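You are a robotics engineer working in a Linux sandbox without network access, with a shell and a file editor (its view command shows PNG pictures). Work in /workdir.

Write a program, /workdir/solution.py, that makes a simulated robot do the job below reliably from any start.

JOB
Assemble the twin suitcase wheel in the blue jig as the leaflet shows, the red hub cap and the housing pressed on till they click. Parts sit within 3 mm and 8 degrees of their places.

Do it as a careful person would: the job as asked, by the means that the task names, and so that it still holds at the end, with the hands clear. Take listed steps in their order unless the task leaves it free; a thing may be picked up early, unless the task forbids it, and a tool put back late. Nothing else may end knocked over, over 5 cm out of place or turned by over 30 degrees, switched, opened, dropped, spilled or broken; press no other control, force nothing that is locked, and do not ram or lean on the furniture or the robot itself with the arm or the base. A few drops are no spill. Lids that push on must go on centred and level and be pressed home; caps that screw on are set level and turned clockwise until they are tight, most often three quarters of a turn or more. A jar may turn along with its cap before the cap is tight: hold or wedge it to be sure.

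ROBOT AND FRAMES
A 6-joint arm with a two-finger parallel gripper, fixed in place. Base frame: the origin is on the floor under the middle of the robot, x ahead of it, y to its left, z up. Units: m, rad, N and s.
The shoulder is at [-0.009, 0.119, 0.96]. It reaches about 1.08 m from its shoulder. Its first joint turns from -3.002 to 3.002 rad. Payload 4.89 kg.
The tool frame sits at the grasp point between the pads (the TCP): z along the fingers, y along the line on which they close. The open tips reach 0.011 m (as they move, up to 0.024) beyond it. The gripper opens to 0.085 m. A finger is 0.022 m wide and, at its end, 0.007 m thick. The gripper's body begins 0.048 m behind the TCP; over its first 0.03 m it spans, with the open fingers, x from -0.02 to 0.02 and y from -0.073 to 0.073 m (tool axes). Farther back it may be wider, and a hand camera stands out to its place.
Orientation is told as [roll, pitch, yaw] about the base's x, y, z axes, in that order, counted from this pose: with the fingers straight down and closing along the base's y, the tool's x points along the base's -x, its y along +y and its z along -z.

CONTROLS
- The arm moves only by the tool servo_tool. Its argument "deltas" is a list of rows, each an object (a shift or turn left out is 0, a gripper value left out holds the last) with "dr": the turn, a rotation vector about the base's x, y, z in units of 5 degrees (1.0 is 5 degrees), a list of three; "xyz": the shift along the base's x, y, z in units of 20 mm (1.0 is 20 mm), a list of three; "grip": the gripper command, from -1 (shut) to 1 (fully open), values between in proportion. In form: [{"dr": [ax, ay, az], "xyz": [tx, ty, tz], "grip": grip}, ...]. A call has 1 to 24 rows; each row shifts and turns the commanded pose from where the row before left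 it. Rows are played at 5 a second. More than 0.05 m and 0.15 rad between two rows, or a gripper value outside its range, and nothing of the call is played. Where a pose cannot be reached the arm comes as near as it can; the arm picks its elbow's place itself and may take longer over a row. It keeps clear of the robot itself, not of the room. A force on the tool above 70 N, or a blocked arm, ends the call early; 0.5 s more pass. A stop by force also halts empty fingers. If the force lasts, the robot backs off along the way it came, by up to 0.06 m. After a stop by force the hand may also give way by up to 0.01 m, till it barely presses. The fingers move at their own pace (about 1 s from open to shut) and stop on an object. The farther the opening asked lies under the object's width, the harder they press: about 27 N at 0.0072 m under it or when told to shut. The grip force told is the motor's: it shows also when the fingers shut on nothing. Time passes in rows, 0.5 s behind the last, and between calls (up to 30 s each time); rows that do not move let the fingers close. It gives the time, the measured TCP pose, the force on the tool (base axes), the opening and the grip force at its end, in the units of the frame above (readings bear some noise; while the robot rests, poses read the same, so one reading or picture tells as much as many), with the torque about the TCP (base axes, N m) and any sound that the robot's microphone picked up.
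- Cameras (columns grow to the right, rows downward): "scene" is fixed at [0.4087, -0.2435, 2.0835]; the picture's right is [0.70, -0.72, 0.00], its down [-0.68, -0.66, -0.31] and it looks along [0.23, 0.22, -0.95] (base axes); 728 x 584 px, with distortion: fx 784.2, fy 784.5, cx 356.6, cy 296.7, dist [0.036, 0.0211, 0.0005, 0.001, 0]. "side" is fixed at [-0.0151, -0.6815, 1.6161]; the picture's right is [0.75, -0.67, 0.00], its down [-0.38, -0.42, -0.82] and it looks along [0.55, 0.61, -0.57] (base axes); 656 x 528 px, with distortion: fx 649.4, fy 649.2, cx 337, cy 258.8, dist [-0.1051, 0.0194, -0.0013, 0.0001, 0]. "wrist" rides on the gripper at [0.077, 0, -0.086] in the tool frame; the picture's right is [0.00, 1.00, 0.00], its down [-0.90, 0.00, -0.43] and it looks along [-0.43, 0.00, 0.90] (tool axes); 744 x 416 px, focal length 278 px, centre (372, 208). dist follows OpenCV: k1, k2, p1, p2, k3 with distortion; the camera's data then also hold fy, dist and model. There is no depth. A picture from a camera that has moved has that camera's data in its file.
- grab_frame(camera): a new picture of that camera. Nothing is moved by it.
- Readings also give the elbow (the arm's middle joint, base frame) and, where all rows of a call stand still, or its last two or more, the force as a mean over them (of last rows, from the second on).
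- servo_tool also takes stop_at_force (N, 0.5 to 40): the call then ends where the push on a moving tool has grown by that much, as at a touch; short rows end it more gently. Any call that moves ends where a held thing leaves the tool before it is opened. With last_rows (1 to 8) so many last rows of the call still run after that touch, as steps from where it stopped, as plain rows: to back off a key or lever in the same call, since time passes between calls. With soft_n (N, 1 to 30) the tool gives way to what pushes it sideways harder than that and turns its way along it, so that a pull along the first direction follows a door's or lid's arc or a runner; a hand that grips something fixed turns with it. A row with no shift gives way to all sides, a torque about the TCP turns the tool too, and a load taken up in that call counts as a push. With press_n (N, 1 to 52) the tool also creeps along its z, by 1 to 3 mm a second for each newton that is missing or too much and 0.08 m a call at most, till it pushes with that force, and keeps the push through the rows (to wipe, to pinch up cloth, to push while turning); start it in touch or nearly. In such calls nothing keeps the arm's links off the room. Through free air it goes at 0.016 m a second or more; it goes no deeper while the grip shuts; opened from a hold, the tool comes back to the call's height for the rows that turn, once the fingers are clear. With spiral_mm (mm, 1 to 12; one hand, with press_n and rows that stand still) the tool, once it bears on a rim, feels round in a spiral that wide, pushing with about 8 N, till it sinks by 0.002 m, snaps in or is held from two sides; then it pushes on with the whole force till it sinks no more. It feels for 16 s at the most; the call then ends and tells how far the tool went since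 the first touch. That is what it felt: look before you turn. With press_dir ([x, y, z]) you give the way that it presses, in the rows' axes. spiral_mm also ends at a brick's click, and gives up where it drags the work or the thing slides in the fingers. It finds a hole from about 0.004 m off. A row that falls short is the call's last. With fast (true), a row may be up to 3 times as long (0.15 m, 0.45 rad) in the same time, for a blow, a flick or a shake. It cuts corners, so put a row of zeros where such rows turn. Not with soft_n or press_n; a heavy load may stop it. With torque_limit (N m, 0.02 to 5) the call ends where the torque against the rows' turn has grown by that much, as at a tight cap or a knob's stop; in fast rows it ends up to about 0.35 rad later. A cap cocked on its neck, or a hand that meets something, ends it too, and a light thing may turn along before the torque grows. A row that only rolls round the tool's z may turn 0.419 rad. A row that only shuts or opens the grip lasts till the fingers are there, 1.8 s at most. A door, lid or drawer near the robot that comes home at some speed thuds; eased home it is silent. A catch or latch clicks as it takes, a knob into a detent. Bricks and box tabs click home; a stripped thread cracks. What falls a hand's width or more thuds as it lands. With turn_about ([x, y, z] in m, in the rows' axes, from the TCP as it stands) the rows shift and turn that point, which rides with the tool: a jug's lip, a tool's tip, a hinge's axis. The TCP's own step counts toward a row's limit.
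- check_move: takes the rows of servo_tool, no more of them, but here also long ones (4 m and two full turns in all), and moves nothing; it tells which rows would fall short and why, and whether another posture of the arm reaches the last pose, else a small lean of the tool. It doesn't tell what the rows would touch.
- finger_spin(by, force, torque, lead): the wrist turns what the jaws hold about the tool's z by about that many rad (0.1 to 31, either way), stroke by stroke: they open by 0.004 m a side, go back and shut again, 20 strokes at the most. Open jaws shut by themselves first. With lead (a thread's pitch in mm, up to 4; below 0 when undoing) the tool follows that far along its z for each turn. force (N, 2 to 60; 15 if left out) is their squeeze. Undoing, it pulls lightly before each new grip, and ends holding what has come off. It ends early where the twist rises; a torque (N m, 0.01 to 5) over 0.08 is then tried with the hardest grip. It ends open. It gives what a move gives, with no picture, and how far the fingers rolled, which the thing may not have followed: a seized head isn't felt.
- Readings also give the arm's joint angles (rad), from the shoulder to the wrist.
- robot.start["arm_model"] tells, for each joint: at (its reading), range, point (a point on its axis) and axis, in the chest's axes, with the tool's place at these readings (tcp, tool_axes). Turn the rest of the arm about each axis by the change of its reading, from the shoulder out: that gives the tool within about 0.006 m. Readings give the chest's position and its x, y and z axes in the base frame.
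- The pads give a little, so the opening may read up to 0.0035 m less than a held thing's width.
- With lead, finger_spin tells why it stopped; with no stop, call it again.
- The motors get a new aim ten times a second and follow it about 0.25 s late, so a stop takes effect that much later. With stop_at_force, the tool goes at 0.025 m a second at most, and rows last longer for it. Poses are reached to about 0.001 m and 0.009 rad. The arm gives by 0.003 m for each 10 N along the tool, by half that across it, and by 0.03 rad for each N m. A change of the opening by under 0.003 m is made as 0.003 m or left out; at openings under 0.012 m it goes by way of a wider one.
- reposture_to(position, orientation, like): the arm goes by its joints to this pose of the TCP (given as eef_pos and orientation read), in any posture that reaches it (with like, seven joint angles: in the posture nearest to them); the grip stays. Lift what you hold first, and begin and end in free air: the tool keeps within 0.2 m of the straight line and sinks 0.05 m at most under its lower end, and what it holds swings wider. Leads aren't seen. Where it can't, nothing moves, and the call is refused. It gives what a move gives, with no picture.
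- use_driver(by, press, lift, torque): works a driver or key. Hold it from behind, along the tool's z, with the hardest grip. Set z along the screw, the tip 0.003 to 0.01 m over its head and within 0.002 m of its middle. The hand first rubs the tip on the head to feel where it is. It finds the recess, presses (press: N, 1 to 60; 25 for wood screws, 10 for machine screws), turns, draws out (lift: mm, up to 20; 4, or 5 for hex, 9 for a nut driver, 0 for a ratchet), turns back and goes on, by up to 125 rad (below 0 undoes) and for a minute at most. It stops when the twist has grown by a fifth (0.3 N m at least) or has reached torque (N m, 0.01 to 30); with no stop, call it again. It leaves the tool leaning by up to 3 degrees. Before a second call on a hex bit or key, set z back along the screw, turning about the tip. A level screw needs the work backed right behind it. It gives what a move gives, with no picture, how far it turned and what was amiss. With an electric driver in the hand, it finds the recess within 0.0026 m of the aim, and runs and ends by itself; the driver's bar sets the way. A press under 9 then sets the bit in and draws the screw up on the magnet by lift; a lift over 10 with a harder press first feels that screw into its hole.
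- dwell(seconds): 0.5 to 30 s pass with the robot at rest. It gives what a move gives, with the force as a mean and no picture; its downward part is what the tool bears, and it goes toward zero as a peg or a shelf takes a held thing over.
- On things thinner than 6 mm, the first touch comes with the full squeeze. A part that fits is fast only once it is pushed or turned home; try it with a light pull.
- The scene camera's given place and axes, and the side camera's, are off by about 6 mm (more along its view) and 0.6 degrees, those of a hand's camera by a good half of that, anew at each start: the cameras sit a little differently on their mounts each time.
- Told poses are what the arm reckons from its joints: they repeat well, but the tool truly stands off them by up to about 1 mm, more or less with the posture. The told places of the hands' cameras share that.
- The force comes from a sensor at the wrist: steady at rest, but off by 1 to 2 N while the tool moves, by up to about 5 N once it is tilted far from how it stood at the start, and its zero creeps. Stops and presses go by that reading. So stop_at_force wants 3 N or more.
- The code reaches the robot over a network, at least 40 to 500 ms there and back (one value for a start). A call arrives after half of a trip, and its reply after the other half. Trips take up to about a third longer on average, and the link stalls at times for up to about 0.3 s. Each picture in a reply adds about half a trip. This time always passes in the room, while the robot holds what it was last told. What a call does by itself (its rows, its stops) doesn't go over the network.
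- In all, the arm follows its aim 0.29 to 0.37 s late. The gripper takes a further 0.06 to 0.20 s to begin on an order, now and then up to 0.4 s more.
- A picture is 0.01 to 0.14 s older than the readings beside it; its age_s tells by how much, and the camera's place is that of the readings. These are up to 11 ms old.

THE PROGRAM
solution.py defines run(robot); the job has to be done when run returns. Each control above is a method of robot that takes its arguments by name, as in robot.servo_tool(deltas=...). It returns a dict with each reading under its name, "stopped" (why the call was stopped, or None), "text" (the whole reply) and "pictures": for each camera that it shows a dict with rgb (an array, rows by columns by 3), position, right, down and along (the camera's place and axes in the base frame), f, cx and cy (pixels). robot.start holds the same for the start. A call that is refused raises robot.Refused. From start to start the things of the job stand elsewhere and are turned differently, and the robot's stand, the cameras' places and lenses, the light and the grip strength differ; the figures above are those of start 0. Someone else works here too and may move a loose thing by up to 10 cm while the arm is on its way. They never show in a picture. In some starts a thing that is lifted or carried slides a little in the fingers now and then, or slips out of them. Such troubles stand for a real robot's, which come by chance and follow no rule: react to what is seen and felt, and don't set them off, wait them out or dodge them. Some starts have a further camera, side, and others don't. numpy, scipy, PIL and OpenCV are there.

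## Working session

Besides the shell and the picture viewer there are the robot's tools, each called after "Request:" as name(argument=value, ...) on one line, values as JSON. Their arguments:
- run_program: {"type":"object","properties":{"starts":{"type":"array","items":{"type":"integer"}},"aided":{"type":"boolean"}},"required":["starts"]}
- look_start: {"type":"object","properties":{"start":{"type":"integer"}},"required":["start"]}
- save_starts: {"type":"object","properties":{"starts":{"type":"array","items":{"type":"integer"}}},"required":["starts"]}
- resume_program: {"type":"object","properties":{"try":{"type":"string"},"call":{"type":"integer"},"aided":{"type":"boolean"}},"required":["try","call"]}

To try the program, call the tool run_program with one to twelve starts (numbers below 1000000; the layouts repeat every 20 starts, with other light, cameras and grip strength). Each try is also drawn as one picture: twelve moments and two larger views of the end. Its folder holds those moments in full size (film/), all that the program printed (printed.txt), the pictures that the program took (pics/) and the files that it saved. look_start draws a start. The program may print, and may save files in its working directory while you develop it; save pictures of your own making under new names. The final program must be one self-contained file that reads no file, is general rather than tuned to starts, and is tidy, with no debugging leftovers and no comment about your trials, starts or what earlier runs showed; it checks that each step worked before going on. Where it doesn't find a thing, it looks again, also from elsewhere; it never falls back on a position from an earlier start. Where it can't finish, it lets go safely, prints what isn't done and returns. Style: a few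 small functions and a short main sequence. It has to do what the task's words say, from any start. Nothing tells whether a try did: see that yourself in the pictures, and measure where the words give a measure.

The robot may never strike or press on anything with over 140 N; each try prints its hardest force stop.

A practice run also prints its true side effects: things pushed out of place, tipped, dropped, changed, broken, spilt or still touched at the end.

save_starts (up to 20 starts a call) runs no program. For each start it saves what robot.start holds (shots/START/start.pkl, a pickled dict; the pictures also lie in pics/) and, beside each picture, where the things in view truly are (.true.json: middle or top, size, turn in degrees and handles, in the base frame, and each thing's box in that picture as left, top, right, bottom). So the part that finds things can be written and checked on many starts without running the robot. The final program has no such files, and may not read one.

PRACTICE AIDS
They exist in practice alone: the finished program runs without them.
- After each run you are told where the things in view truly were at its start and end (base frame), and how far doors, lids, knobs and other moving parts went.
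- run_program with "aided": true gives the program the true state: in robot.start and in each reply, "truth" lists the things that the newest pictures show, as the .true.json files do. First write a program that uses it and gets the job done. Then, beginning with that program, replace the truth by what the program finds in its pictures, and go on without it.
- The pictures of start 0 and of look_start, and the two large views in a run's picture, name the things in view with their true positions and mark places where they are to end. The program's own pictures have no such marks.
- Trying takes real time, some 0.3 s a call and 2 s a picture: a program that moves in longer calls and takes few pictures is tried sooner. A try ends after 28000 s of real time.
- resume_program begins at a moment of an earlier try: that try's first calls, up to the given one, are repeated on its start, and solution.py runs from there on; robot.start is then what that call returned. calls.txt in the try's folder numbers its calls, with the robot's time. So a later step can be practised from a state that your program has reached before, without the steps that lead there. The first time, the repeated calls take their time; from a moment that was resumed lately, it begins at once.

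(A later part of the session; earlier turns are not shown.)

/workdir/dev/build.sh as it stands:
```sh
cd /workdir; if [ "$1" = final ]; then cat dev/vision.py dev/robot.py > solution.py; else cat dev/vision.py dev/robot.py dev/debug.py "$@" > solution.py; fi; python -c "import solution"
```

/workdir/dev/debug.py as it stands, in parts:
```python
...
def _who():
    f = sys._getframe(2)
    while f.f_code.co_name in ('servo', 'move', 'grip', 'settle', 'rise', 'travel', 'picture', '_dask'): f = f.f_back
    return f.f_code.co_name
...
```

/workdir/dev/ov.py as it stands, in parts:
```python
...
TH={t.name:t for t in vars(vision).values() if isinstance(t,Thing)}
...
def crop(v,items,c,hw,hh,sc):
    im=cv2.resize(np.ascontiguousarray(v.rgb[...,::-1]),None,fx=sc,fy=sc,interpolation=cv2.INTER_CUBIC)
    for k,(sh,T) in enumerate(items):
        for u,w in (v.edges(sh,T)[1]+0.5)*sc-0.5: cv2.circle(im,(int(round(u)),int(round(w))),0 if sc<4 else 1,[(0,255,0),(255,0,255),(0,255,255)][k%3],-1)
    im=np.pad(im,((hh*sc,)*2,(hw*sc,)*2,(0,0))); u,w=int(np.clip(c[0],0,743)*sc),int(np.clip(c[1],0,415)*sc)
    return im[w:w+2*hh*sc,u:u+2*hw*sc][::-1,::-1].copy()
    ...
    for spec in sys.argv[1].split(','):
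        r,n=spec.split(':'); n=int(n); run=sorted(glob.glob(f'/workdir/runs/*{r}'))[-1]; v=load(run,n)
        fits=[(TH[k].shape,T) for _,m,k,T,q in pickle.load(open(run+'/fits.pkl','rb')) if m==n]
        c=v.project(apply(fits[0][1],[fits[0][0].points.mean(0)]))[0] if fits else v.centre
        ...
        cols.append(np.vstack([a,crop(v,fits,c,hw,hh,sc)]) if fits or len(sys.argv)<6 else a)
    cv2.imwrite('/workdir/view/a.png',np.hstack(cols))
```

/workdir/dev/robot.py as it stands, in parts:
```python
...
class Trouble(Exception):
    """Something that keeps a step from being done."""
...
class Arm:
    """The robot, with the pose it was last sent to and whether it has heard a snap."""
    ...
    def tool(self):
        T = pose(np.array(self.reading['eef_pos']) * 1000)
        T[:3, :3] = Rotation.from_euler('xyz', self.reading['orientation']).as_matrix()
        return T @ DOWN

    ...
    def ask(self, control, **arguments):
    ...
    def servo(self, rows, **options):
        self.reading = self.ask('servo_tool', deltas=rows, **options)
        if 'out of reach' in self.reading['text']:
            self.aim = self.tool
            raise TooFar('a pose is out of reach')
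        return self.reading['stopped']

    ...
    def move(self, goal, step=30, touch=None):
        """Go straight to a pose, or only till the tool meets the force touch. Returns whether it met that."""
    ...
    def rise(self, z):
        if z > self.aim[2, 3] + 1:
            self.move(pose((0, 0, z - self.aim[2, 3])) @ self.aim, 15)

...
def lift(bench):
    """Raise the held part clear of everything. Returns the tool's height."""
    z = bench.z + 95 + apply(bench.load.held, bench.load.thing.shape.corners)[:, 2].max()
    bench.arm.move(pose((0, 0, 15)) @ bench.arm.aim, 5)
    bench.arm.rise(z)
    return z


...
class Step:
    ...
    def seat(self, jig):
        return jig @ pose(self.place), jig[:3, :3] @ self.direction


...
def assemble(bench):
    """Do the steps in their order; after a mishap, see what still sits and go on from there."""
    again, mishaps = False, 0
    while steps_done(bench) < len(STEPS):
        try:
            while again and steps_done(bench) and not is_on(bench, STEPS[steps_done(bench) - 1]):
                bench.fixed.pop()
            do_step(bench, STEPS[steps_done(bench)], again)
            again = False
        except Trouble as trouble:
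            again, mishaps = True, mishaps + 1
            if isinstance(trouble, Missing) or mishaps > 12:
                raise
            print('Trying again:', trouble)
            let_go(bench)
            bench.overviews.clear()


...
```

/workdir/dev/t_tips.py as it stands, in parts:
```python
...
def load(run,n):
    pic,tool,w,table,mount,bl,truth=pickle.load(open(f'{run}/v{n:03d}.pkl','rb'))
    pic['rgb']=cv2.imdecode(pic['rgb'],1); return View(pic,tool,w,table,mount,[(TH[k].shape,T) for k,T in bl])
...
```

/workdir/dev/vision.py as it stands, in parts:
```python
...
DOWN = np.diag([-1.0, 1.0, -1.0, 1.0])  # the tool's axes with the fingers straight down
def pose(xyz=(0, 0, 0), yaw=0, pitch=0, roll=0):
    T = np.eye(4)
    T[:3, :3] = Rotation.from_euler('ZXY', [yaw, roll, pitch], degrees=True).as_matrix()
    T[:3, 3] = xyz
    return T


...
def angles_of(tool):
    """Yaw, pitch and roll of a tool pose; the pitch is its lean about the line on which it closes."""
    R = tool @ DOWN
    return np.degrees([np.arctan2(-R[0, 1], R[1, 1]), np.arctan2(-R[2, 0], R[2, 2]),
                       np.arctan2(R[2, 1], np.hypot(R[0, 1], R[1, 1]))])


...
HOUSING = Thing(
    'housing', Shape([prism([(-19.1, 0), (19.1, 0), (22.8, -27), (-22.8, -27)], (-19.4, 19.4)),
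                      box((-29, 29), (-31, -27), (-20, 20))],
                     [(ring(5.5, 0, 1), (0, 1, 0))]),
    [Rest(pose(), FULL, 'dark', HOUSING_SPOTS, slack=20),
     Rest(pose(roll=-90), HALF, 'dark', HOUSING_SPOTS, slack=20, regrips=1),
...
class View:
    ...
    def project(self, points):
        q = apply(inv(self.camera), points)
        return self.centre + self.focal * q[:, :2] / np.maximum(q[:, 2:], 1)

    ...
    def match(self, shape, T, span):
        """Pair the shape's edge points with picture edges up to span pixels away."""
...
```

```bash
cd /workdir && python - <<'EOF'
p='/workdir/dev/robot.py'; s=open(p).read()
s=s.replace("mishaps > 12","mishaps > 24")
open(p,'w').write(s)
EOF
cat > dev/exp_press.py <<'EOF'

_move = Arm.move
def _short(self, goal, step=30, touch=None):
    f = sys._getframe(1)
    if f.f_code.co_name == 'put_on' and touch and f.f_locals['step'].thing is HOUSING:
        goal = pose((0, -SHORT[0], 0)) @ goal; SHORT.append(SHORT.pop(0))
    return _move(self, goal, step, touch)
Arm.move = _short
_run = run
def run(robot):
    global SHORT
    SHORT = [(6.0, 7.5)[int(robot.start['pictures']['wrist']['rgb'].sum()) % 2]]
    _run(robot)
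EOF
sed -i "s/'travel', 'picture', '_dask')/'travel', 'picture', '_dask', '_short')/" dev/debug.py; sh dev/build.sh dev/exp_press.py
```

```text
(no output)
```

Request:
run_program(starts=[149,150,151])

```text
start 149: the program ran to its end; ended at 764 s after 454 calls; force stops 0; side effects: none; picture: runs/024_start149/film.png
truly, at the start (base frame, m): axle pin middle [0.541, 0.076, 0.766], turned 102.0 degrees; suitcase wheel middle [0.68, 0.184, 0.746], turned -57.0 degrees; suitcase wheel middle [0.522, 0.137, 0.746], turned 93.0 degrees; wheel fork middle [0.771, -0.173, 0.768], turned -17.0 degrees; thrust bearing middle [0.695, -0.144, 0.763], turned -17.0 degrees; hub cap middle [0.589, 0.022, 0.746], turned 105.0 degrees; wheel housing middle [0.542, -0.103, 0.76], turned -32.0 degrees
truly, at the end (base frame, m): axle pin middle [0.67, 0.061, 0.782], turned 11.0 degrees; suitcase wheel middle [0.67, 0.061, 0.794], turned -157.0 degrees; suitcase wheel middle [0.67, 0.061, 0.769], turned 18.0 degrees; wheel fork middle [0.678, 0.034, 0.781], turned 0.0 degrees; thrust bearing middle [0.681, 0.018, 0.781], turned -180.0 degrees; hub cap middle [0.67, 0.061, 0.807], turned 16.0 degrees; wheel housing middle [0.681, -0.003, 0.781], turned 0.0 degrees; fork rest middle [0.733, -0.156, 0.751], turned -107.0 degrees; leaflet middle [0.993, 0.052, 0.873], turned -88.0 degrees
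truly, parts that move: stapler arm turns from 0 (shut) to 9 (open) degrees: -0 at the start, -0 to -0 on the way, -0 at the end
Trying again: stopped in row 5: the held thing left the tool; the commanded pose is now the measured one
Trying again: the wheel has moved or was missed
Trying again: stopped in row 4: the held thing left the tool; the commanded pose is now the measured one

start 150: the program ran to its end; ended at 603 s after 317 calls; force stops 0; side effects: none; picture: runs/024_start150/film.png
truly, at the start (base frame, m): axle pin middle [0.732, 0.082, 0.766], turned 47.0 degrees; suitcase wheel middle [0.871, -0.04, 0.746], turned 157.0 degrees; suitcase wheel middle [0.824, 0.075, 0.746], turned 79.0 degrees; wheel fork middle [0.865, -0.277, 0.768], turned -13.0 degrees; thrust bearing middle [0.787, -0.254, 0.763], turned -13.0 degrees; hub cap middle [0.694, -0.146, 0.746], turned -122.0 degrees; wheel housing middle [0.661, -0.233, 0.76], turned 20.0 degrees; roll of webbing middle [0.64, 0.405, 0.75], turned -90.0 degrees
truly, at the end (base frame, m): axle pin middle [0.77, -0.039, 0.782], turned -43.0 degrees; suitcase wheel middle [0.77, -0.039, 0.769], turned 52.0 degrees; suitcase wheel middle [0.77, -0.04, 0.794], turned -10.0 degrees; wheel fork middle [0.778, -0.066, 0.781], turned 0.0 degrees; thrust bearing middle [0.781, -0.082, 0.781], turned 0.0 degrees; hub cap middle [0.77, -0.039, 0.807], turned 149.0 degrees; wheel housing middle [0.781, -0.103, 0.781], turned 0.0 degrees; fork rest middle [0.826, -0.263, 0.751], turned -103.0 degrees; leaflet middle [1.075, -0.126, 0.873], turned -90.0 degrees
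truly, parts that move: stapler arm turns from 0 (shut) to 9 (open) degrees: -0 at the start, -0 to -0 on the way, -0 at the end

start 151: the program ran to its end; ended at 555 s after 324 calls; force stops 0; side effects: none; picture: runs/024_start151/film.png
truly, at the start (base frame, m): axle pin middle [0.841, 0.014, 0.766], turned 133.0 degrees; suitcase wheel middle [0.616, -0.137, 0.746], turned 173.0 degrees; suitcase wheel middle [0.616, 0.071, 0.746], turned 37.0 degrees; wheel fork middle [0.818, -0.22, 0.768], turned -21.0 degrees; thrust bearing middle [0.744, -0.187, 0.763], turned -21.0 degrees; hub cap middle [0.559, -0.27, 0.746], turned -126.0 degrees; wheel housing middle [0.527, -0.103, 0.76], turned -1.0 degrees
truly, at the end (base frame, m): axle pin middle [0.72, 0.011, 0.782], turned 44.0 degrees; suitcase wheel middle [0.72, 0.011, 0.794], turned 67.0 degrees; suitcase wheel middle [0.72, 0.011, 0.769], turned -67.0 degrees; wheel fork middle [0.728, -0.016, 0.781], turned 0.0 degrees; thrust bearing middle [0.731, -0.032, 0.781], turned -180.0 degrees; hub cap middle [0.72, 0.011, 0.807], turned 144.0 degrees; wheel housing middle [0.731, -0.053, 0.781], turned 0.0 degrees; fork rest middle [0.781, -0.201, 0.751], turned -111.0 degrees; leaflet middle [1.044, -0.041, 0.873], turned -95.0 degrees
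```

```bash
cd /workdir && for r in 149 150 151; do echo == $r; tail -14 runs/024_start$r/log.txt | grep -v "mv #" | cut -c1-200| sed 's/  */ /g'; done; grep -B2 "^Trying" runs/024_start149/log.txt | cut -c1-200| sed 's/  */ /g'
```

```text
== 149
 do #441 press_home {'grip': 0} t=741.3 p=[649.7 39.7 853.9] a=[ 0. -15.2 0.1] F=[-1.1, -0.3, 0.1] w=0.0 
 do #445 press_home {'stop_at_force': 4} t=749.6 p=[681.3 -33.8 802.4] a=[-89.5 9.9 0.1] F=[0.0, -2.1, 0.3] w=0.0 ['heard: snap', 'stopped in row 8: FS']
 do #446 press {'press_n': 15} t=751.9 p=[681.3 -32.8 803.4] a=[-89.7 9.2 -0. ] F=[-2.6, -13.1, 1.5] w=0.0 
 do #449 look_from {'grip': 85} t=756.7 p=[681. -39.9 846.4] a=[-89.7 9.7 -0.1] F=[-0.3, -0.5, -0.1] w=84.8 
FIT is_on v97 housing q=0.77 moved=[ 0.1 -0.8 -0.3][ 0.7 -0.2 0.3] c=[681.6 -3.5 781.7] ypr=[ 1. -0. 1.] 
Done: all parts are on, and the hub cap and the housing clicked.
== 150
 do #304 press_home {'grip': 0} t=577.2 p=[750. -60.6 853.2] a=[ -0.1 -14.9 -0.1] F=[1.5, -0.1, -1.0] w=0.0 
 do #308 press_home {'stop_at_force': 4} t=586.4 p=[ 781.2 -134.3 801.6] a=[-89.8 9.9 0. ] F=[-0.6, -1.8, -1.2] w=0.0 ['heard: snap', 'stopped in row 8: FS']
 do #309 press {'press_n': 15} t=588.9 p=[ 780.8 -133.1 802.6] a=[-89.9 9.1 0.1] F=[0.2, -14.7, -0.7] w=0.0 
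 do #312 look_from {'grip': 85} t=594.4 p=[ 781.4 -139.7 844.8] a=[-89.9 10. 0.2] F=[0.1, -0.6, -1.3] w=85.1 
FIT is_on v61 housing q=0.87 moved=[ 0.1 -0.4 -0.1][ 0.3 -0.2 0.3] c=[ 781.2 -103. 781. ] ypr=[ 0. -0. 0.] 
Done: all parts are on, and the hub cap and the housing clicked.
== 151
 do #311 press_home {'grip': 0} t=532.1 p=[700.8 -8.9 853.4] a=[ 0.2 -15.2 -0.3] F=[0.8, -1.1, 0.1] w=0.0 
 do #315 press_home {'stop_at_force': 4} t=540.6 p=[732.1 -83.8 802.2] a=[-89.8 10. 0. ] F=[0.5, -1.1, 0.0] w=0.0 ['heard: snap', 'stopped in row 7: FS']
 do #316 press {'press_n': 15} t=542.9 p=[731.7 -82.8 803.1] a=[-90. 9.1 -0.1] F=[-0.2, -16.1, 1.2] w=0.0 
 do #319 look_from {'grip': 85} t=548.0 p=[731.4 -89.1 845.9] a=[-90. 10. -0.2] F=[0.3, -0.2, -0.6] w=85.2 
FIT is_on v61 housing q=0.76 moved=[-0. -0.6 -0.2][0.7 0.5 0.5] c=[731.5 -52.7 781.2] ypr=[1. 1. 1.] 
Done: all parts are on, and the hub cap and the housing clicked.
 mv #131 lift t=218.6 p=[ 771. -182.6 804.1] a=[-107.1 -0. 0. ] F=[-0.2, -0.5, -1.4] w=31.9 
 do #132 lift t=220.2 p=[ 770.8 -182.5 871.3] a=[-107.1 -0. 0. ] F=[-0.3, -0.4, -0.3] w=0.0 ['stopped in row 5: the held thing left the tool']
Trying again: stopped in row 5: the held thing left the tool; the commanded pose is now the measured one
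--
 mv #210 pick t=353.1 p=[680.2 184.1 819.5] a=[0.2 0.2 0. ] F=[0.0, 0.0, -0.3] w=63.1 
FIT pick v47 wheel q=0.03 moved=[-0.4 0.2 0.1][-0. -0. 0.] c=[680.1 183.6 748.1] ypr=[90. 0. -0.] 
Trying again: the wheel has moved or was missed
--
 mv #257 lift t=427.2 p=[772.5 184. 779.7] a=[-0. -0.3 0. ] F=[-0.5, -0.7, -0.8] w=49.9 
 do #258 lift t=428.5 p=[772.5 184.2 832.5] a=[-0. -0.6 0. ] F=[-1.4, 0.3, -0.1] w=19.2 ['stopped in row 4: the held thing left the tool']
Trying again: stopped in row 4: the held thing left the tool; the commanded pose is now the measured one
```

```bash
cd /workdir && cat > dev/exp_full.py <<'EOF'

_put_on = put_on; _dropped = set(); _rng = [None]
def put_on(bench, step):
    if id(step) in _dropped: return _put_on(bench, step)
    _dropped.add(id(step)); rng = _rng[0]; arm = bench.arm; seat, way = step.seat(bench.jig)
    w = bench.load.width + 6
    if rng.uniform() < 0.4:
        arm.rise(arm.aim[2, 3] + rng.uniform(20, 60)); u = np.array([0, 0, 0.7])
    else:
        z = lift(bench); goal = pose(-(step.depth + 6) * way) @ seat @ inv(bench.load.held); goal[2, 3] = z
        f = rng.uniform(0, 0.7); a0, a1 = angles_of(arm.aim), angles_of(goal); d = goal[:3, 3] - arm.aim[:3, 3]
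        arm.move(pose(arm.aim[:3, 3] + f * d, *(a0 + f * (a1 - a0))) @ DOWN); u = d / norm(d) * rng.uniform(0.3, 1.2)
    arm.servo([{'xyz': u.tolist(), 'grip': w / 42.5 - 1}] * 3); arm.aim = arm.tool
    arm.ask('dwell', seconds=1); print('DROP', step.thing.name, arm.tool[:3, 3])
    raise Trouble('test drop')
_run = run; _print = print
def print(*a, **k):
    if 'test drop' not in str(a): _print(*a, **k)
def run(robot):
    _rng[0] = np.random.default_rng(int(robot.start['pictures']['wrist']['rgb'].sum()) % 99973); _run(robot)
EOF
cat > dev/rec.sh <<'EOF'
# condensed recovery log: one line for each drop
for d in "$@"; do echo "== $d"; grep "^MEAS\|^PLAN\|^Trying\|^DROP\|^short\|^Not done\|^Done\|^SLID\|Traceback" $d/log.txt | awk '/^DROP/{p=1; printf "\n%s:", $2} /^short/{if(p) printf " ON"; p=0} /^MEAS.*none/{printf " none"} /^MEAS/&&p&&!/none/{match($0,/q=[0-9.]*/); printf " %s:%s", $2, substr($0,RSTART+3,RLENGTH-3)} /^PLAN/&&p{printf "%s", ($0~/final/)?"F":"*"} /^Trying/{printf " <%s>", substr($0,15,45)} /^SLID/{printf " slid"} /^Not done|^Done|Traceback/{printf "\n%s\n", substr($0,1,100)}'; done
EOF
sh dev/build.sh dev/exp_full.py
```

```text
(no output)
```

Request:
run_program(starts=[152,153,154,155,156,157])

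```text
start 152: the program ran to its end; ended at 1894 s after 1037 calls; force stops 0; side effects: none; picture: runs/025_start152/film.png
truly, at the start (base frame, m): axle pin middle [0.829, 0.112, 0.766], turned -100.0 degrees; suitcase wheel middle [0.863, -0.094, 0.746], turned -8.0 degrees; suitcase wheel middle [0.83, 0.233, 0.746], turned 72.0 degrees; wheel fork middle [0.887, -0.214, 0.768], turned -2.0 degrees; thrust bearing middle [0.806, -0.205, 0.763], turned -2.0 degrees; hub cap middle [0.748, 0.297, 0.746], turned -150.0 degrees; wheel housing middle [0.704, -0.098, 0.76], turned -28.0 degrees
truly, at the end (base frame, m): axle pin middle [0.77, 0.011, 0.782], turned 142.0 degrees; suitcase wheel middle [0.77, 0.011, 0.769], turned -98.0 degrees; suitcase wheel middle [0.77, 0.011, 0.794], turned -19.0 degrees; wheel fork middle [0.778, -0.016, 0.781], turned 0.0 degrees; thrust bearing middle [0.781, -0.031, 0.781], turned 0.0 degrees; hub cap middle [0.77, 0.011, 0.807], turned 96.0 degrees; wheel housing middle [0.781, -0.052, 0.781], turned -180.0 degrees; fork rest middle [0.846, -0.207, 0.751], turned -93.0 degrees; leaflet middle [1.085, 0.032, 0.873], turned -89.0 degrees
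truly, parts that move: stapler arm turns from 0 (shut) to 9 (open) degrees: -0 at the start, -0 to -0 on the way, -0 at the end; white card box inner wall turns from 90 (shut) to 0 (open) degrees: -0 at the start, -0 to -0 on the way, -0 at the end; white card box wall top turns from 90 (shut) to 0 (open) degrees: -0 at the start, -0 to -0 on the way, -0 at the end; white card box front wall turns from 90 (shut) to 0 (open) degrees: -0 at the start, -0 to -0 on the way, -0 at the end; white card box right front ear turns from 90 (shut) to 0 (open) degrees: -0 at the start, -0 to -0 on the way, -0 at the end; white card box left front ear turns from 90 (shut) to 0 (open) degrees: -0 at the start, -0 to -0 on the way, -0 at the end; white card box left side turns from 90 (shut) to 0 (open) degrees: 0 at the start, 0 to 0 on the way, 0 at the end; white card box right side turns from 90 (shut) to 0 (open) degrees: 0 at the start, 0 to 0 on the way, 0 at the end
Trying again: the wheel has moved or was missed

start 153: the program ran to its end; ended at 1892 s after 1016 calls; force stops 0; side effects: none; picture: runs/025_start153/film.png
truly, at the start (base frame, m): axle pin middle [0.823, 0.184, 0.766], turned -114.0 degrees; suitcase wheel middle [0.572, 0.117, 0.746], turned 102.0 degrees; suitcase wheel middle [0.795, 0.016, 0.746], turned 138.0 degrees; wheel fork middle [0.764, -0.123, 0.768], turned -3.0 degrees; thrust bearing middle [0.683, -0.114, 0.763], turned -3.0 degrees; hub cap middle [0.61, 0.032, 0.746], turned 30.0 degrees; wheel housing middle [0.542, 0.009, 0.76], turned -5.0 degrees; roll of webbing middle [0.59, 0.505, 0.75], turned -90.0 degrees
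truly, at the end (base frame, m): axle pin middle [0.72, 0.061, 0.782], turned 164.0 degrees; suitcase wheel middle [0.72, 0.06, 0.769], turned 13.0 degrees; suitcase wheel middle [0.72, 0.06, 0.794], turned 33.0 degrees; wheel fork middle [0.728, 0.034, 0.781], turned 1.0 degrees; thrust bearing middle [0.731, 0.018, 0.781], turned 0.0 degrees; hub cap middle [0.72, 0.061, 0.807], turned 173.0 degrees; wheel housing middle [0.731, -0.003, 0.781], turned 1.0 degrees; fork rest middle [0.723, -0.116, 0.751], turned -93.0 degrees; leaflet middle [1.006, -0.052, 0.873], turned -106.0 degrees
truly, parts that move: stapler arm turns from 0 (shut) to 9 (open) degrees: -0 at the start, -0 to -0 on the way, -0 at the end; white card box inner wall turns from 90 (shut) to 0 (open) degrees: -0 at the start, -0 to -0 on the way, -0 at the end; white card box wall top turns from 90 (shut) to 0 (open) degrees: -0 at the start, -0 to -0 on the way, -0 at the end; white card box front wall turns from 90 (shut) to 0 (open) degrees: -0 at the start, -0 to -0 on the way, -0 at the end; white card box left front ear turns from 90 (shut) to 0 (open) degrees: -0 at the start, -0 to -0 on the way, -0 at the end; white card box right front ear turns from 90 (shut) to 0 (open) degrees: -0 at the start, -0 to -0 on the way, -0 at the end
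Trying again: the fork has moved or was missed
Trying again: the fork has moved or was missed

start 154: the program ran to its end; ended at 1384 s after 768 calls; force stops 0; side effects: none; picture: runs/025_start154/film.png
truly, at the start (base frame, m): axle pin middle [0.553, 0.347, 0.766], turned 32.0 degrees; suitcase wheel middle [0.595, 0.003, 0.746], turned 84.0 degrees; suitcase wheel middle [0.715, 0.326, 0.746], turned 26.0 degrees; wheel fork middle [0.699, -0.136, 0.768], turned -5.0 degrees; thrust bearing middle [0.618, -0.124, 0.763], turned -5.0 degrees; hub cap middle [0.489, -0.179, 0.746], turned -154.0 degrees; wheel housing middle [0.482, -0.009, 0.76], turned 10.0 degrees
truly, at the end (base frame, m): axle pin middle [0.67, 0.11, 0.782], turned -112.0 degrees; suitcase wheel middle [0.67, 0.11, 0.769], turned -93.0 degrees; suitcase wheel middle [0.67, 0.11, 0.794], turned -92.0 degrees; wheel fork middle [0.678, 0.084, 0.781], turned 0.0 degrees; thrust bearing middle [0.681, 0.068, 0.781], turned 0.0 degrees; hub cap middle [0.67, 0.11, 0.807], turned 162.0 degrees; wheel housing middle [0.681, 0.047, 0.781], turned 180.0 degrees; fork rest middle [0.658, -0.128, 0.751], turned -95.0 degrees; leaflet middle [0.918, 0.093, 0.873], turned -103.0 degrees
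truly, parts that move: white card box inner wall turns from 90 (shut) to 0 (open) degrees: -0 at the start, -0 to -0 on the way, -0 at the end; white card box wall top turns from 90 (shut) to 0 (open) degrees: -0 at the start, -0 to -0 on the way, -0 at the end; white card box left front ear turns from 90 (shut) to 0 (open) degrees: -0 at the start, -0 to -0 on the way, -0 at the end; white card box front wall turns from 90 (shut) to 0 (open) degrees: -0 at the start, -0 to -0 on the way, -0 at the end; white card box right front ear turns from 90 (shut) to 0 (open) degrees: -0 at the start, -0 to -0 on the way, -0 at the end; stapler arm turns from 0 (shut) to 9 (open) degrees: -0 at the start, -0 to -0 on the way, -0 at the end

start 155: the program ran to its end; ended at 2640 s after 1174 calls; force stops 0; side effects: none; picture: runs/025_start155/film.png
truly, at the start (base frame, m): axle pin middle [0.549, -0.165, 0.766], turned -21.0 degrees; suitcase wheel middle [0.637, 0.03, 0.746], turned 87.0 degrees; suitcase wheel middle [0.573, 0.112, 0.746], turned 166.0 degrees; wheel fork middle [0.816, -0.22, 0.768], turned 14.0 degrees; thrust bearing middle [0.736, -0.236, 0.763], turned 14.0 degrees; hub cap middle [0.819, 0.099, 0.746], turned -48.0 degrees; wheel housing middle [0.588, -0.23, 0.76], turned 10.0 degrees; roll of webbing middle [0.59, 0.405, 0.75], turned -90.0 degrees; packet of rings middle [0.715, 0.4, 0.75], turned 4.0 degrees
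truly, at the end (base frame, m): axle pin middle [0.72, -0.039, 0.782], turned -170.0 degrees; suitcase wheel middle [0.72, -0.04, 0.794], turned 86.0 degrees; suitcase wheel middle [0.72, -0.039, 0.769], turned 75.0 degrees; wheel fork middle [0.728, -0.066, 0.781], turned 0.0 degrees; thrust bearing middle [0.731, -0.082, 0.781], turned 0.0 degrees; hub cap middle [0.72, -0.039, 0.807], turned 115.0 degrees; wheel housing middle [0.731, -0.103, 0.781], turned 0.0 degrees; fork rest middle [0.775, -0.226, 0.751], turned -76.0 degrees; leaflet middle [0.995, -0.13, 0.873], turned -84.0 degrees
truly, parts that move: stapler arm turns from 0 (shut) to 9 (open) degrees: -0 at the start, -0 to -0 on the way, -0 at the end; white card box inner wall turns from 90 (shut) to 0 (open) degrees: -0 at the start, -0 to -0 on the way, -0 at the end
Trying again: stopped in row 4: the held thing left the tool; the commanded pose is now the measured one
Trying again: stopped in row 3: the held thing left the tool; the commanded pose is now the measured one
Trying again: stopped in row 7: the held thing left the tool; the commanded pose is now the measured one
Trying again: the wheel has moved or was missed
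Trying again: stopped in row 6: the held thing left the tool; the commanded pose is now the measured one
Trying again: stopped in row 5: the held thing left the tool; the commanded pose is now the measured one

start 156: the program ran to its end; ended at 1114 s after 561 calls; force stops 0; side effects: sw fork on the floor; picture: runs/025_start156/film.png
truly, at the start (base frame, m): axle pin middle [0.86, 0.068, 0.766], turned 64.0 degrees; suitcase wheel middle [0.621, 0.151, 0.746], turned 55.0 degrees; suitcase wheel middle [0.886, 0.226, 0.746], turned 97.0 degrees; wheel fork middle [0.831, -0.062, 0.768], turned 3.0 degrees; thrust bearing middle [0.75, -0.061, 0.763], turned 3.0 degrees; hub cap middle [0.913, 0.029, 0.746], turned -177.0 degrees; wheel housing middle [0.641, 0.035, 0.76], turned 21.0 degrees; roll of webbing middle [0.64, 0.555, 0.75], turned -90.0 degrees
truly, at the end (base frame, m): axle pin middle [0.77, 0.11, 0.782], turned 41.0 degrees; suitcase wheel middle [0.77, 0.11, 0.768], turned -35.0 degrees; suitcase wheel middle [0.886, 0.226, 0.746], turned 97.0 degrees; wheel fork middle [0.388, -0.615, 0.015], turned -114.0 degrees; thrust bearing middle [0.75, -0.062, 0.763], turned 2.0 degrees; hub cap middle [0.93, 0.018, 0.746], turned -173.0 degrees; wheel housing middle [0.641, 0.035, 0.76], turned 21.0 degrees; fork rest middle [0.79, -0.061, 0.751], turned -88.0 degrees
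truly, parts that move: white card box inner wall turns from 90 (shut) to 0 (open) degrees: -0 at the start, -0 to -0 on the way, -0 at the end; white card box wall top turns from 90 (shut) to 0 (open) degrees: -0 at the start, -0 to -0 on the way, -0 at the end; stapler arm turns from 0 (shut) to 9 (open) degrees: -0 at the start, -0 to -0 on the way, -0 at the end; white card box front wall turns from 90 (shut) to 0 (open) degrees: -0 at the start, -0 to -0 on the way, -0 at the end; white card box right front ear turns from 90 (shut) to 0 (open) degrees: -0 at the start, -0 to -0 on the way, -0 at the end; white card box left front ear turns from 90 (shut) to 0 (open) degrees: -0 at the start, -0 to -0 on the way, -0 at the end
Trying again: stopped in row 4: the held thing left the tool; the commanded pose is now the measured one
Trying again: stopped in row 6: the held thing left the tool; the commanded pose is now the measured one
Not done: the fork was not found. Still to put on: fork, wheel, hub cap, thrust bearing, housing

start 157: the program ran to its end; ended at 1169 s after 538 calls; force stops 0; side effects: none; picture: runs/025_start157/film.png
truly, at the start (base frame, m): axle pin middle [0.649, 0.12, 0.766], turned 148.0 degrees; suitcase wheel middle [0.529, 0.013, 0.746], turned 43.0 degrees; suitcase wheel middle [0.563, -0.101, 0.746], turned 18.0 degrees; wheel fork middle [0.706, -0.208, 0.768], turned 8.0 degrees; thrust bearing middle [0.624, -0.214, 0.763], turned 8.0 degrees; hub cap middle [0.485, -0.092, 0.746], turned -80.0 degrees; wheel housing middle [0.483, -0.17, 0.76], turned -2.0 degrees; fork rest middle [0.664, -0.209, 0.751], turned -82.0 degrees
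truly, at the end (base frame, m): axle pin middle [0.67, 0.01, 0.782], turned -32.0 degrees; suitcase wheel middle [0.67, 0.01, 0.768], turned -45.0 degrees; suitcase wheel middle [0.563, -0.101, 0.746], turned 18.0 degrees; wheel fork middle [0.699, -0.16, 0.772], turned -12.0 degrees; thrust bearing middle [0.624, -0.214, 0.763], turned 8.0 degrees; hub cap middle [0.485, -0.092, 0.746], turned -80.0 degrees; wheel housing middle [0.483, -0.17, 0.76], turned -2.0 degrees; fork rest middle [0.664, -0.209, 0.751], turned -82.0 degrees; leaflet middle [0.935, -0.101, 0.873], turned -95.0 degrees
truly, parts that move: stapler arm turns from 0 (shut) to 9 (open) degrees: -0 at the start, -0 to -0 on the way, -0 at the end; white card box inner wall turns from 90 (shut) to 0 (open) degrees: -0 at the start, -0 to -0 on the way, -0 at the end; white card box wall top turns from 90 (shut) to 0 (open) degrees: -0 at the start, -0 to -0 on the way, -0 at the end; white card box front wall turns from 90 (shut) to 0 (open) degrees: -0 at the start, -0 to -0 on the way, -0 at the end; white card box left front ear turns from 90 (shut) to 0 (open) degrees: -0 at the start, -0 to -0 on the way, -0 at the end
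Trying again: the axle pin has slid too far in the fingers
Trying again: stopped in row 6: the held thing left the tool; the commanded pose is now the measured one
Not done: the fork was not found. Still to put on: fork, wheel, hub cap, thrust bearing, housing
```

```bash
cd /workdir; sh dev/rec.sh runs/025_*; for r in 156 157; do echo == $r; awk '/^DROP fork/{p=1} p' runs/025_start$r/log.txt | grep -v "mv #\|FIT is_on\|look_from\|release" | cut -c1-190 | sed 's/  */ /g' | head -36; done
```

```text
== runs/025_start152

axle: v28:.50* v32:.84F ON
wheel: v51:.90F ON
fork: v74:.59* v78:.61* v82:.67* v86:.66* v90:.60F ON
wheel: v109:.90F <the wheel has moved or was missed> v121:.89F ON
hub: v140:.94* v144:.92* v148:.99F ON
thrust: v168:.78F ON
housing: v191:.72* v195:.82* v199:.82* v203:.82* v207:.81F ON
Done: all parts are on, and the hub cap and the housing clicked.
== runs/025_start153

axle: v24:.88F ON
wheel: v43:.91F ON
fork: none none v78:.67F <the fork has moved or was missed> none none v106:.69* <the fork has moved or was missed> none none none v136:.68* v139:.67* v143:.71* v147:.66F ON
wheel: v166:.92F ON
hub: v185:.93* v189:.96* v193:.00F ON
thrust: v213:.83F ON
housing: v232:.77F ON
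Done: all parts are on, and the hub cap and the housing clicked.
== runs/025_start154

axle: v28:.56* v32:.60* v36:.89F ON
wheel: v55:.93F ON
fork: v74:.68* v78:.63F ON
wheel: v97:.92F ON
hub: v116:.00F ON
thrust: v136:.90F ON
housing: v159:.85* v163:.78F ON
Done: all parts are on, and the hub cap and the housing clicked.
== runs/025_start155

axle: v28:.69* v32:.68* <stopped in row 4: the held thing left the too> v47:.62* v51:.93F <stopped in row 3: the held thing left the too> v60:.94F
wheel: v72:.95F ON
fork: v95:.76* v99:.71* v103:.73* <stopped in row 7: the held thing left the too> v115:.75* v119:.75F ON
wheel: v138:.96F <the wheel has moved or was missed> v150:.95F ON
hub: v169:.96* v173:.97* v177:.00F ON
thrust: v201:.79* v205:.85F ON
housing: v228:.91* <stopped in row 6: the held thing left the too> v244:.81* <stopped in row 5: the held thing left the too> v256:.86F ON
Done: all parts are on, and the hub cap and the housing clicked.
== runs/025_start156

axle: v28:.62* v32:.63* v36:.89F ON
wheel: v55:.96F ON
fork: v74:.71* <stopped in row 4: the held thing left the too> v86:.71* v90:.72F <stopped in row 6: the held thing left the too> none none none none none none none none none
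Not done: the fork was not found. Still to put on: fork, wheel, hub cap, thrust bearing, housing
== runs/025_start157

axle: v28:.68* v32:.52* v36:.86F slid <the axle pin has slid too far in the fingers> v50:.86F <stopped in row 6: the held thing left the too> v61:.89F ON
wheel: v80:.85F ON
fork: none none none none none none none none
Not done: the fork was not found. Still to put on: fork, wheel, hub cap, thrust bearing, housing
== 156
DROP fork [798.4 28.1 870.8]
MEAS v74 fork q=0.71 c=[803.4 13.9 755.3] ypr=[ 4. -20. -5.] low=0.1 26s
PLAN [-87. -20. -10.] w 32 cost 1.55 down 1.07 [ -0. -20. -10.] off 0.00 2s
 do #340 pick {'grip': 46} t=603.3 p=[817. 34.2 855.2] a=[-86.4 -20.1 -9.7] F=[0.2, 1.6, -0.3] w=46.4 
FIT pick v75 fork q=0.69 moved=[-0.2 -0. -0.5][ 0. -0. 0.] c=[803.4 13.9 754.8] ypr=[ 4. -20. -5.] 
 do #344 pick {'stop_at_force': 6} t=608.8 p=[809.8 14.4 774.3] a=[-86.9 -20. -10.2] F=[1.1, 1.9, 0.2] w=46.4 
 do #345 pick {'grip': 0} t=610.3 p=[809.8 14.3 774.6] a=[-86.9 -20. -10.2] F=[0.9, 1.7, 0.9] w=32.3 
 do #346 lift t=612.5 p=[810.8 14.9 794.8] a=[-87. -20.1 -10.1] F=[0.7, 2.2, 4.5] w=0.0 ['stopped in row 4: the held thing left the tool']
Trying again: stopped in row 4: the held thing left the tool; the commanded pose is now the measured one
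MEAS v86 fork q=0.71 c=[800.8 11.6 755.2] ypr=[ 0. -20. -5.] low=0.0 35s
PLAN [ 0. -20. -5.] w 7.6 cost 1.60 down 1.07 [ -0. -20. -5.] off 0.00 3s
 do #384 pick {'grip': 22} t=689.1 p=[774.6 12. 867.6] a=[ 0.2 -20.2 -5.2] F=[-0.7, 0.6, -0.4] w=22.1 
FIT pick v87 fork q=0.69 moved=[ 0.5 0.1 -1.1][ 0. 0. -0.] c=[801.6 11.6 754.4] ypr=[ 0. -20. -5.] 
 do #389 pick {'stop_at_force': 6} t=695.4 p=[792.4 8.2 786. ] a=[ 0.2 -20.1 -4.7] F=[-0.6, 0.9, 0.1] w=22.1 
 do #390 pick {'grip': 0} t=696.8 p=[792.4 8.3 785.9] a=[ 0.2 -19.5 -4.7] F=[-0.4, 0.7, -0.1] w=9.0 
 chk every row is in reach
 do #395 lay_down {'stop_at_force': 5} t=706.9 p=[649.2 -57.9 796.3] a=[-40. -19.5 -4.7] F=[-0.1, 1.4, -0.7] w=9.0 
 do #396 lay_down {'stop_at_force': 4} t=709.4 p=[649.6 -58. 786.1] a=[-40. -19.5 -4.7] F=[-0.3, 1.0, 0.1] w=9.0 ['stopped in row 7: FS']
MEAS v90 fork q=0.72 c=[658.2 -61. 755.2] ypr=[-40. -20. -5.] low=0.0 28s
PLAN [-129. -5. 20.] w 32 cost 0.79 final 0s
 do #411 pick {'grip': 46} t=747.9 p=[638.6 -48.3 856.8] a=[-128.5 -5.5 19.9] F=[0.0, 1.4, -0.2] w=46.4 
FIT pick v91 fork q=0.74 moved=[-0.2 0.2 0.2][ 0. -0. 0.] c=[658.1 -60.7 755.3] ypr=[-40. -20. -5.] 
 do #418 pick {'stop_at_force': 6} t=756.5 p=[649.9 -64. 775.8] a=[-128.5 -5.5 19.9] F=[-0.5, 1.5, 0.1] w=46.4 
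 do #419 pick {'grip': 0} t=758.1 p=[649.9 -63.9 775.8] a=[-128.6 -5.2 20. ] F=[-0.2, 1.6, 0.1] w=32.0 
 do #421 lift t=761.8 p=[649.5 -63.7 872. ] a=[-128.6 -5.2 19.9] F=[0.0, 1.5, -0.5] w=0.0 ['heard: thud', 'stopped in row 6: the held thing left the tool']
Trying again: stopped in row 6: the held thing left the tool; the commanded pose is now the measured one
MEAS v106 fork none near [638.4 31.9 768.5] best q=0.25
MEAS v109 fork none near [885.2 198.1 756.3] best q=0.29
MEAS v112 fork none near [859.2 227. 756.3] best q=0.29
MEAS v121 fork none near [862. 222.7 754.4] best q=0.32
MEAS v124 fork none near [637.3 33.5 768.5] best q=0.27
MEAS v127 fork none near [629.7 -3. 756.3] best q=0.22
MEAS v130 fork none near [886.4 199.8 753.9] best q=0.29
MEAS v133 fork none near [654.8 55. 755.1] best q=0.24
MEAS v136 fork none near [671.7 28.2 755.1] best q=0.24
Not done: the fork was not found. Still to put on: fork, wheel, hub cap, thrust bearing, housing
== 157
DROP fork [ 703.9 -179.1 871.8]
MEAS v103 fork none near [ 710.7 -165.6 755.1] best q=0.29
MEAS v106 fork none near [ 482.7 -178.7 756.9] best q=0.23
MEAS v115 fork none near [ 701.3 -171.2 754.9] best q=0.29
MEAS v118 fork none near [ 693.1 -137.9 769.2] best q=0.33
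MEAS v121 fork none near [545.1 -78.5 755.1] best q=0.25
MEAS v124 fork none near [ 481.6 -173.2 769.2] best q=0.23
MEAS v127 fork none near [ 568. -133.6 756.9] best q=0.28
MEAS v130 fork none near [ 715.3 -211.8 755.1] best q=0.24
Not done: the fork was not found. Still to put on: fork, wheel, hub cap, thrust bearing, housing
```

```bash
cd /workdir && cat > dev/crops.py <<'EOF'
"""crops.py RUN x,y,z n,n,.. [hw hh sc] : crops round a point, with the fits drawn"""
import sys; sys.path.insert(0,'/workdir/dev')
from ov import *
out=[]; hw,hh,sc=90,70,2
for spec in sys.argv[1:]:
    r,p,ns=spec.split(':'); run=sorted(glob.glob(f'/workdir/runs/*{r}'))[-1]; p=[float(x) for x in p.split(',')]; fits=pickle.load(open(run+'/fits.pkl','rb')); row=[]
    for n in map(int,ns.split(',')):
        v=load(run,n); im=crop(v,[(TH[f[2]].shape,f[3]) for f in fits if f[1]==n],v.project([p])[0],hw,hh,sc); cv2.putText(im,f'{r}:{n}',(3,14),0,.5,(0,255,255)); row.append(im)
    out.append(np.hstack(row))
w=max(o.shape[1] for o in out); cv2.imwrite('/workdir/view/a.png',np.vstack([np.pad(o,((0,0),(0,w-o.shape[1]),(0,0))) for o in out]))
EOF
grep "^MEAS.* fork\|^PLAN\|FIT pick.*fork\|^DROP fork" runs/025_start153/log.txt | sed -n 7,30p | cut -c1-150; python dev/crops.py 157:699,-160,772:101,102,103,113 153:770,-120,768:70,71,72,78
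```

```text
FIT pick v51 fork q=0.73 moved=[-0.1 -0.2 -0.3][ 0.  0. -0.] c=[ 763.4 -121.6  767.5] ypr=[-2. -0.  0.] 
DROP fork [ 766.1 -130.8  882.1]
MEAS v66 fork none near [538.2   7.  768.2] best q=0.21
MEAS v69 fork none near [765.1  14.5 756. ] best q=0.30
MEAS v78 fork q=0.67 c=[ 863.4 -135.   754.9] ypr=[-33.  -9. -11.]  low=0.0 21s
PLAN [-122.  -11.    9.] w 32 cost 2.23 final 3s
FIT pick v79 fork q=0.67 moved=[ 0.  -0.4 -0.8][ 0. -0.  0.] c=[ 863.2 -135.5  754.2] ypr=[-33.  -9. -11.] 
MEAS v94 fork none near [547.6  -0.4 756. ] best q=0.24
MEAS v97 fork none near [769.8   5.9 756. ] best q=0.32
MEAS v106 fork q=0.69 c=[ 863.5 -135.   754.9] ypr=[-33. -10. -11.]  low=0.0 14s
PLAN [ 58. -20. -10.] w 32 cost 2.38 down 1.18 [ -0. -22. -15.] off 0.00 2s
MEAS v121 fork none near [540.2  -8.6 756. ] best q=0.23
MEAS v124 fork none near [769.8   6.1 756. ] best q=0.31
MEAS v127 fork none near [548.3  21.3 754.1] best q=0.23
MEAS v136 fork q=0.68 c=[ 863.5 -135.   754.9] ypr=[-34.  -9. -11.]  low=0.0 11s
PLAN [-34. -10. -11.] w 7.6 cost 2.43 down 1.07 [ -0. -21.  -5.] off 0.02 3s
MEAS v139 fork q=0.67 c=[ 583.7 -140.4  754.9] ypr=[-116.  -20.   -5.]  low=0.0 19s
PLAN [-26.   0.  10.] w 32 cost 1.27 down 1.00 [-0.  0. 10.] off 0.00 1s
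FIT pick v140 fork q=0.73 moved=[-0.6  0.6 -1.5][ 0.  0. -0.] c=[ 584.2 -140.5  753.2] ypr=[-116.  -20.   -5.] 
MEAS v143 fork q=0.71 c=[ 584.9 -143.3  754.9] ypr=[-129.  -20.   -5.]  low=0.0 13s
PLAN [51. 15.  5.] w 7.6 cost 1.35 down 1.05 [-0. 15.  5.] off 0.00 2s
FIT pick v144 fork q=0.64 moved=[ 0.1 -0.2 -1. ][ 0. -0. -0.] c=[ 584.5 -143.5  754. ] ypr=[-129.  -20.   -5.] 
MEAS v147 fork q=0.66 c=[ 582.5 -144.   754.9] ypr=[-140.  -20.   -5.]  low=0.0 14s
PLAN [132.  -5.  20.] w 32 cost 0.76 final 0s
```

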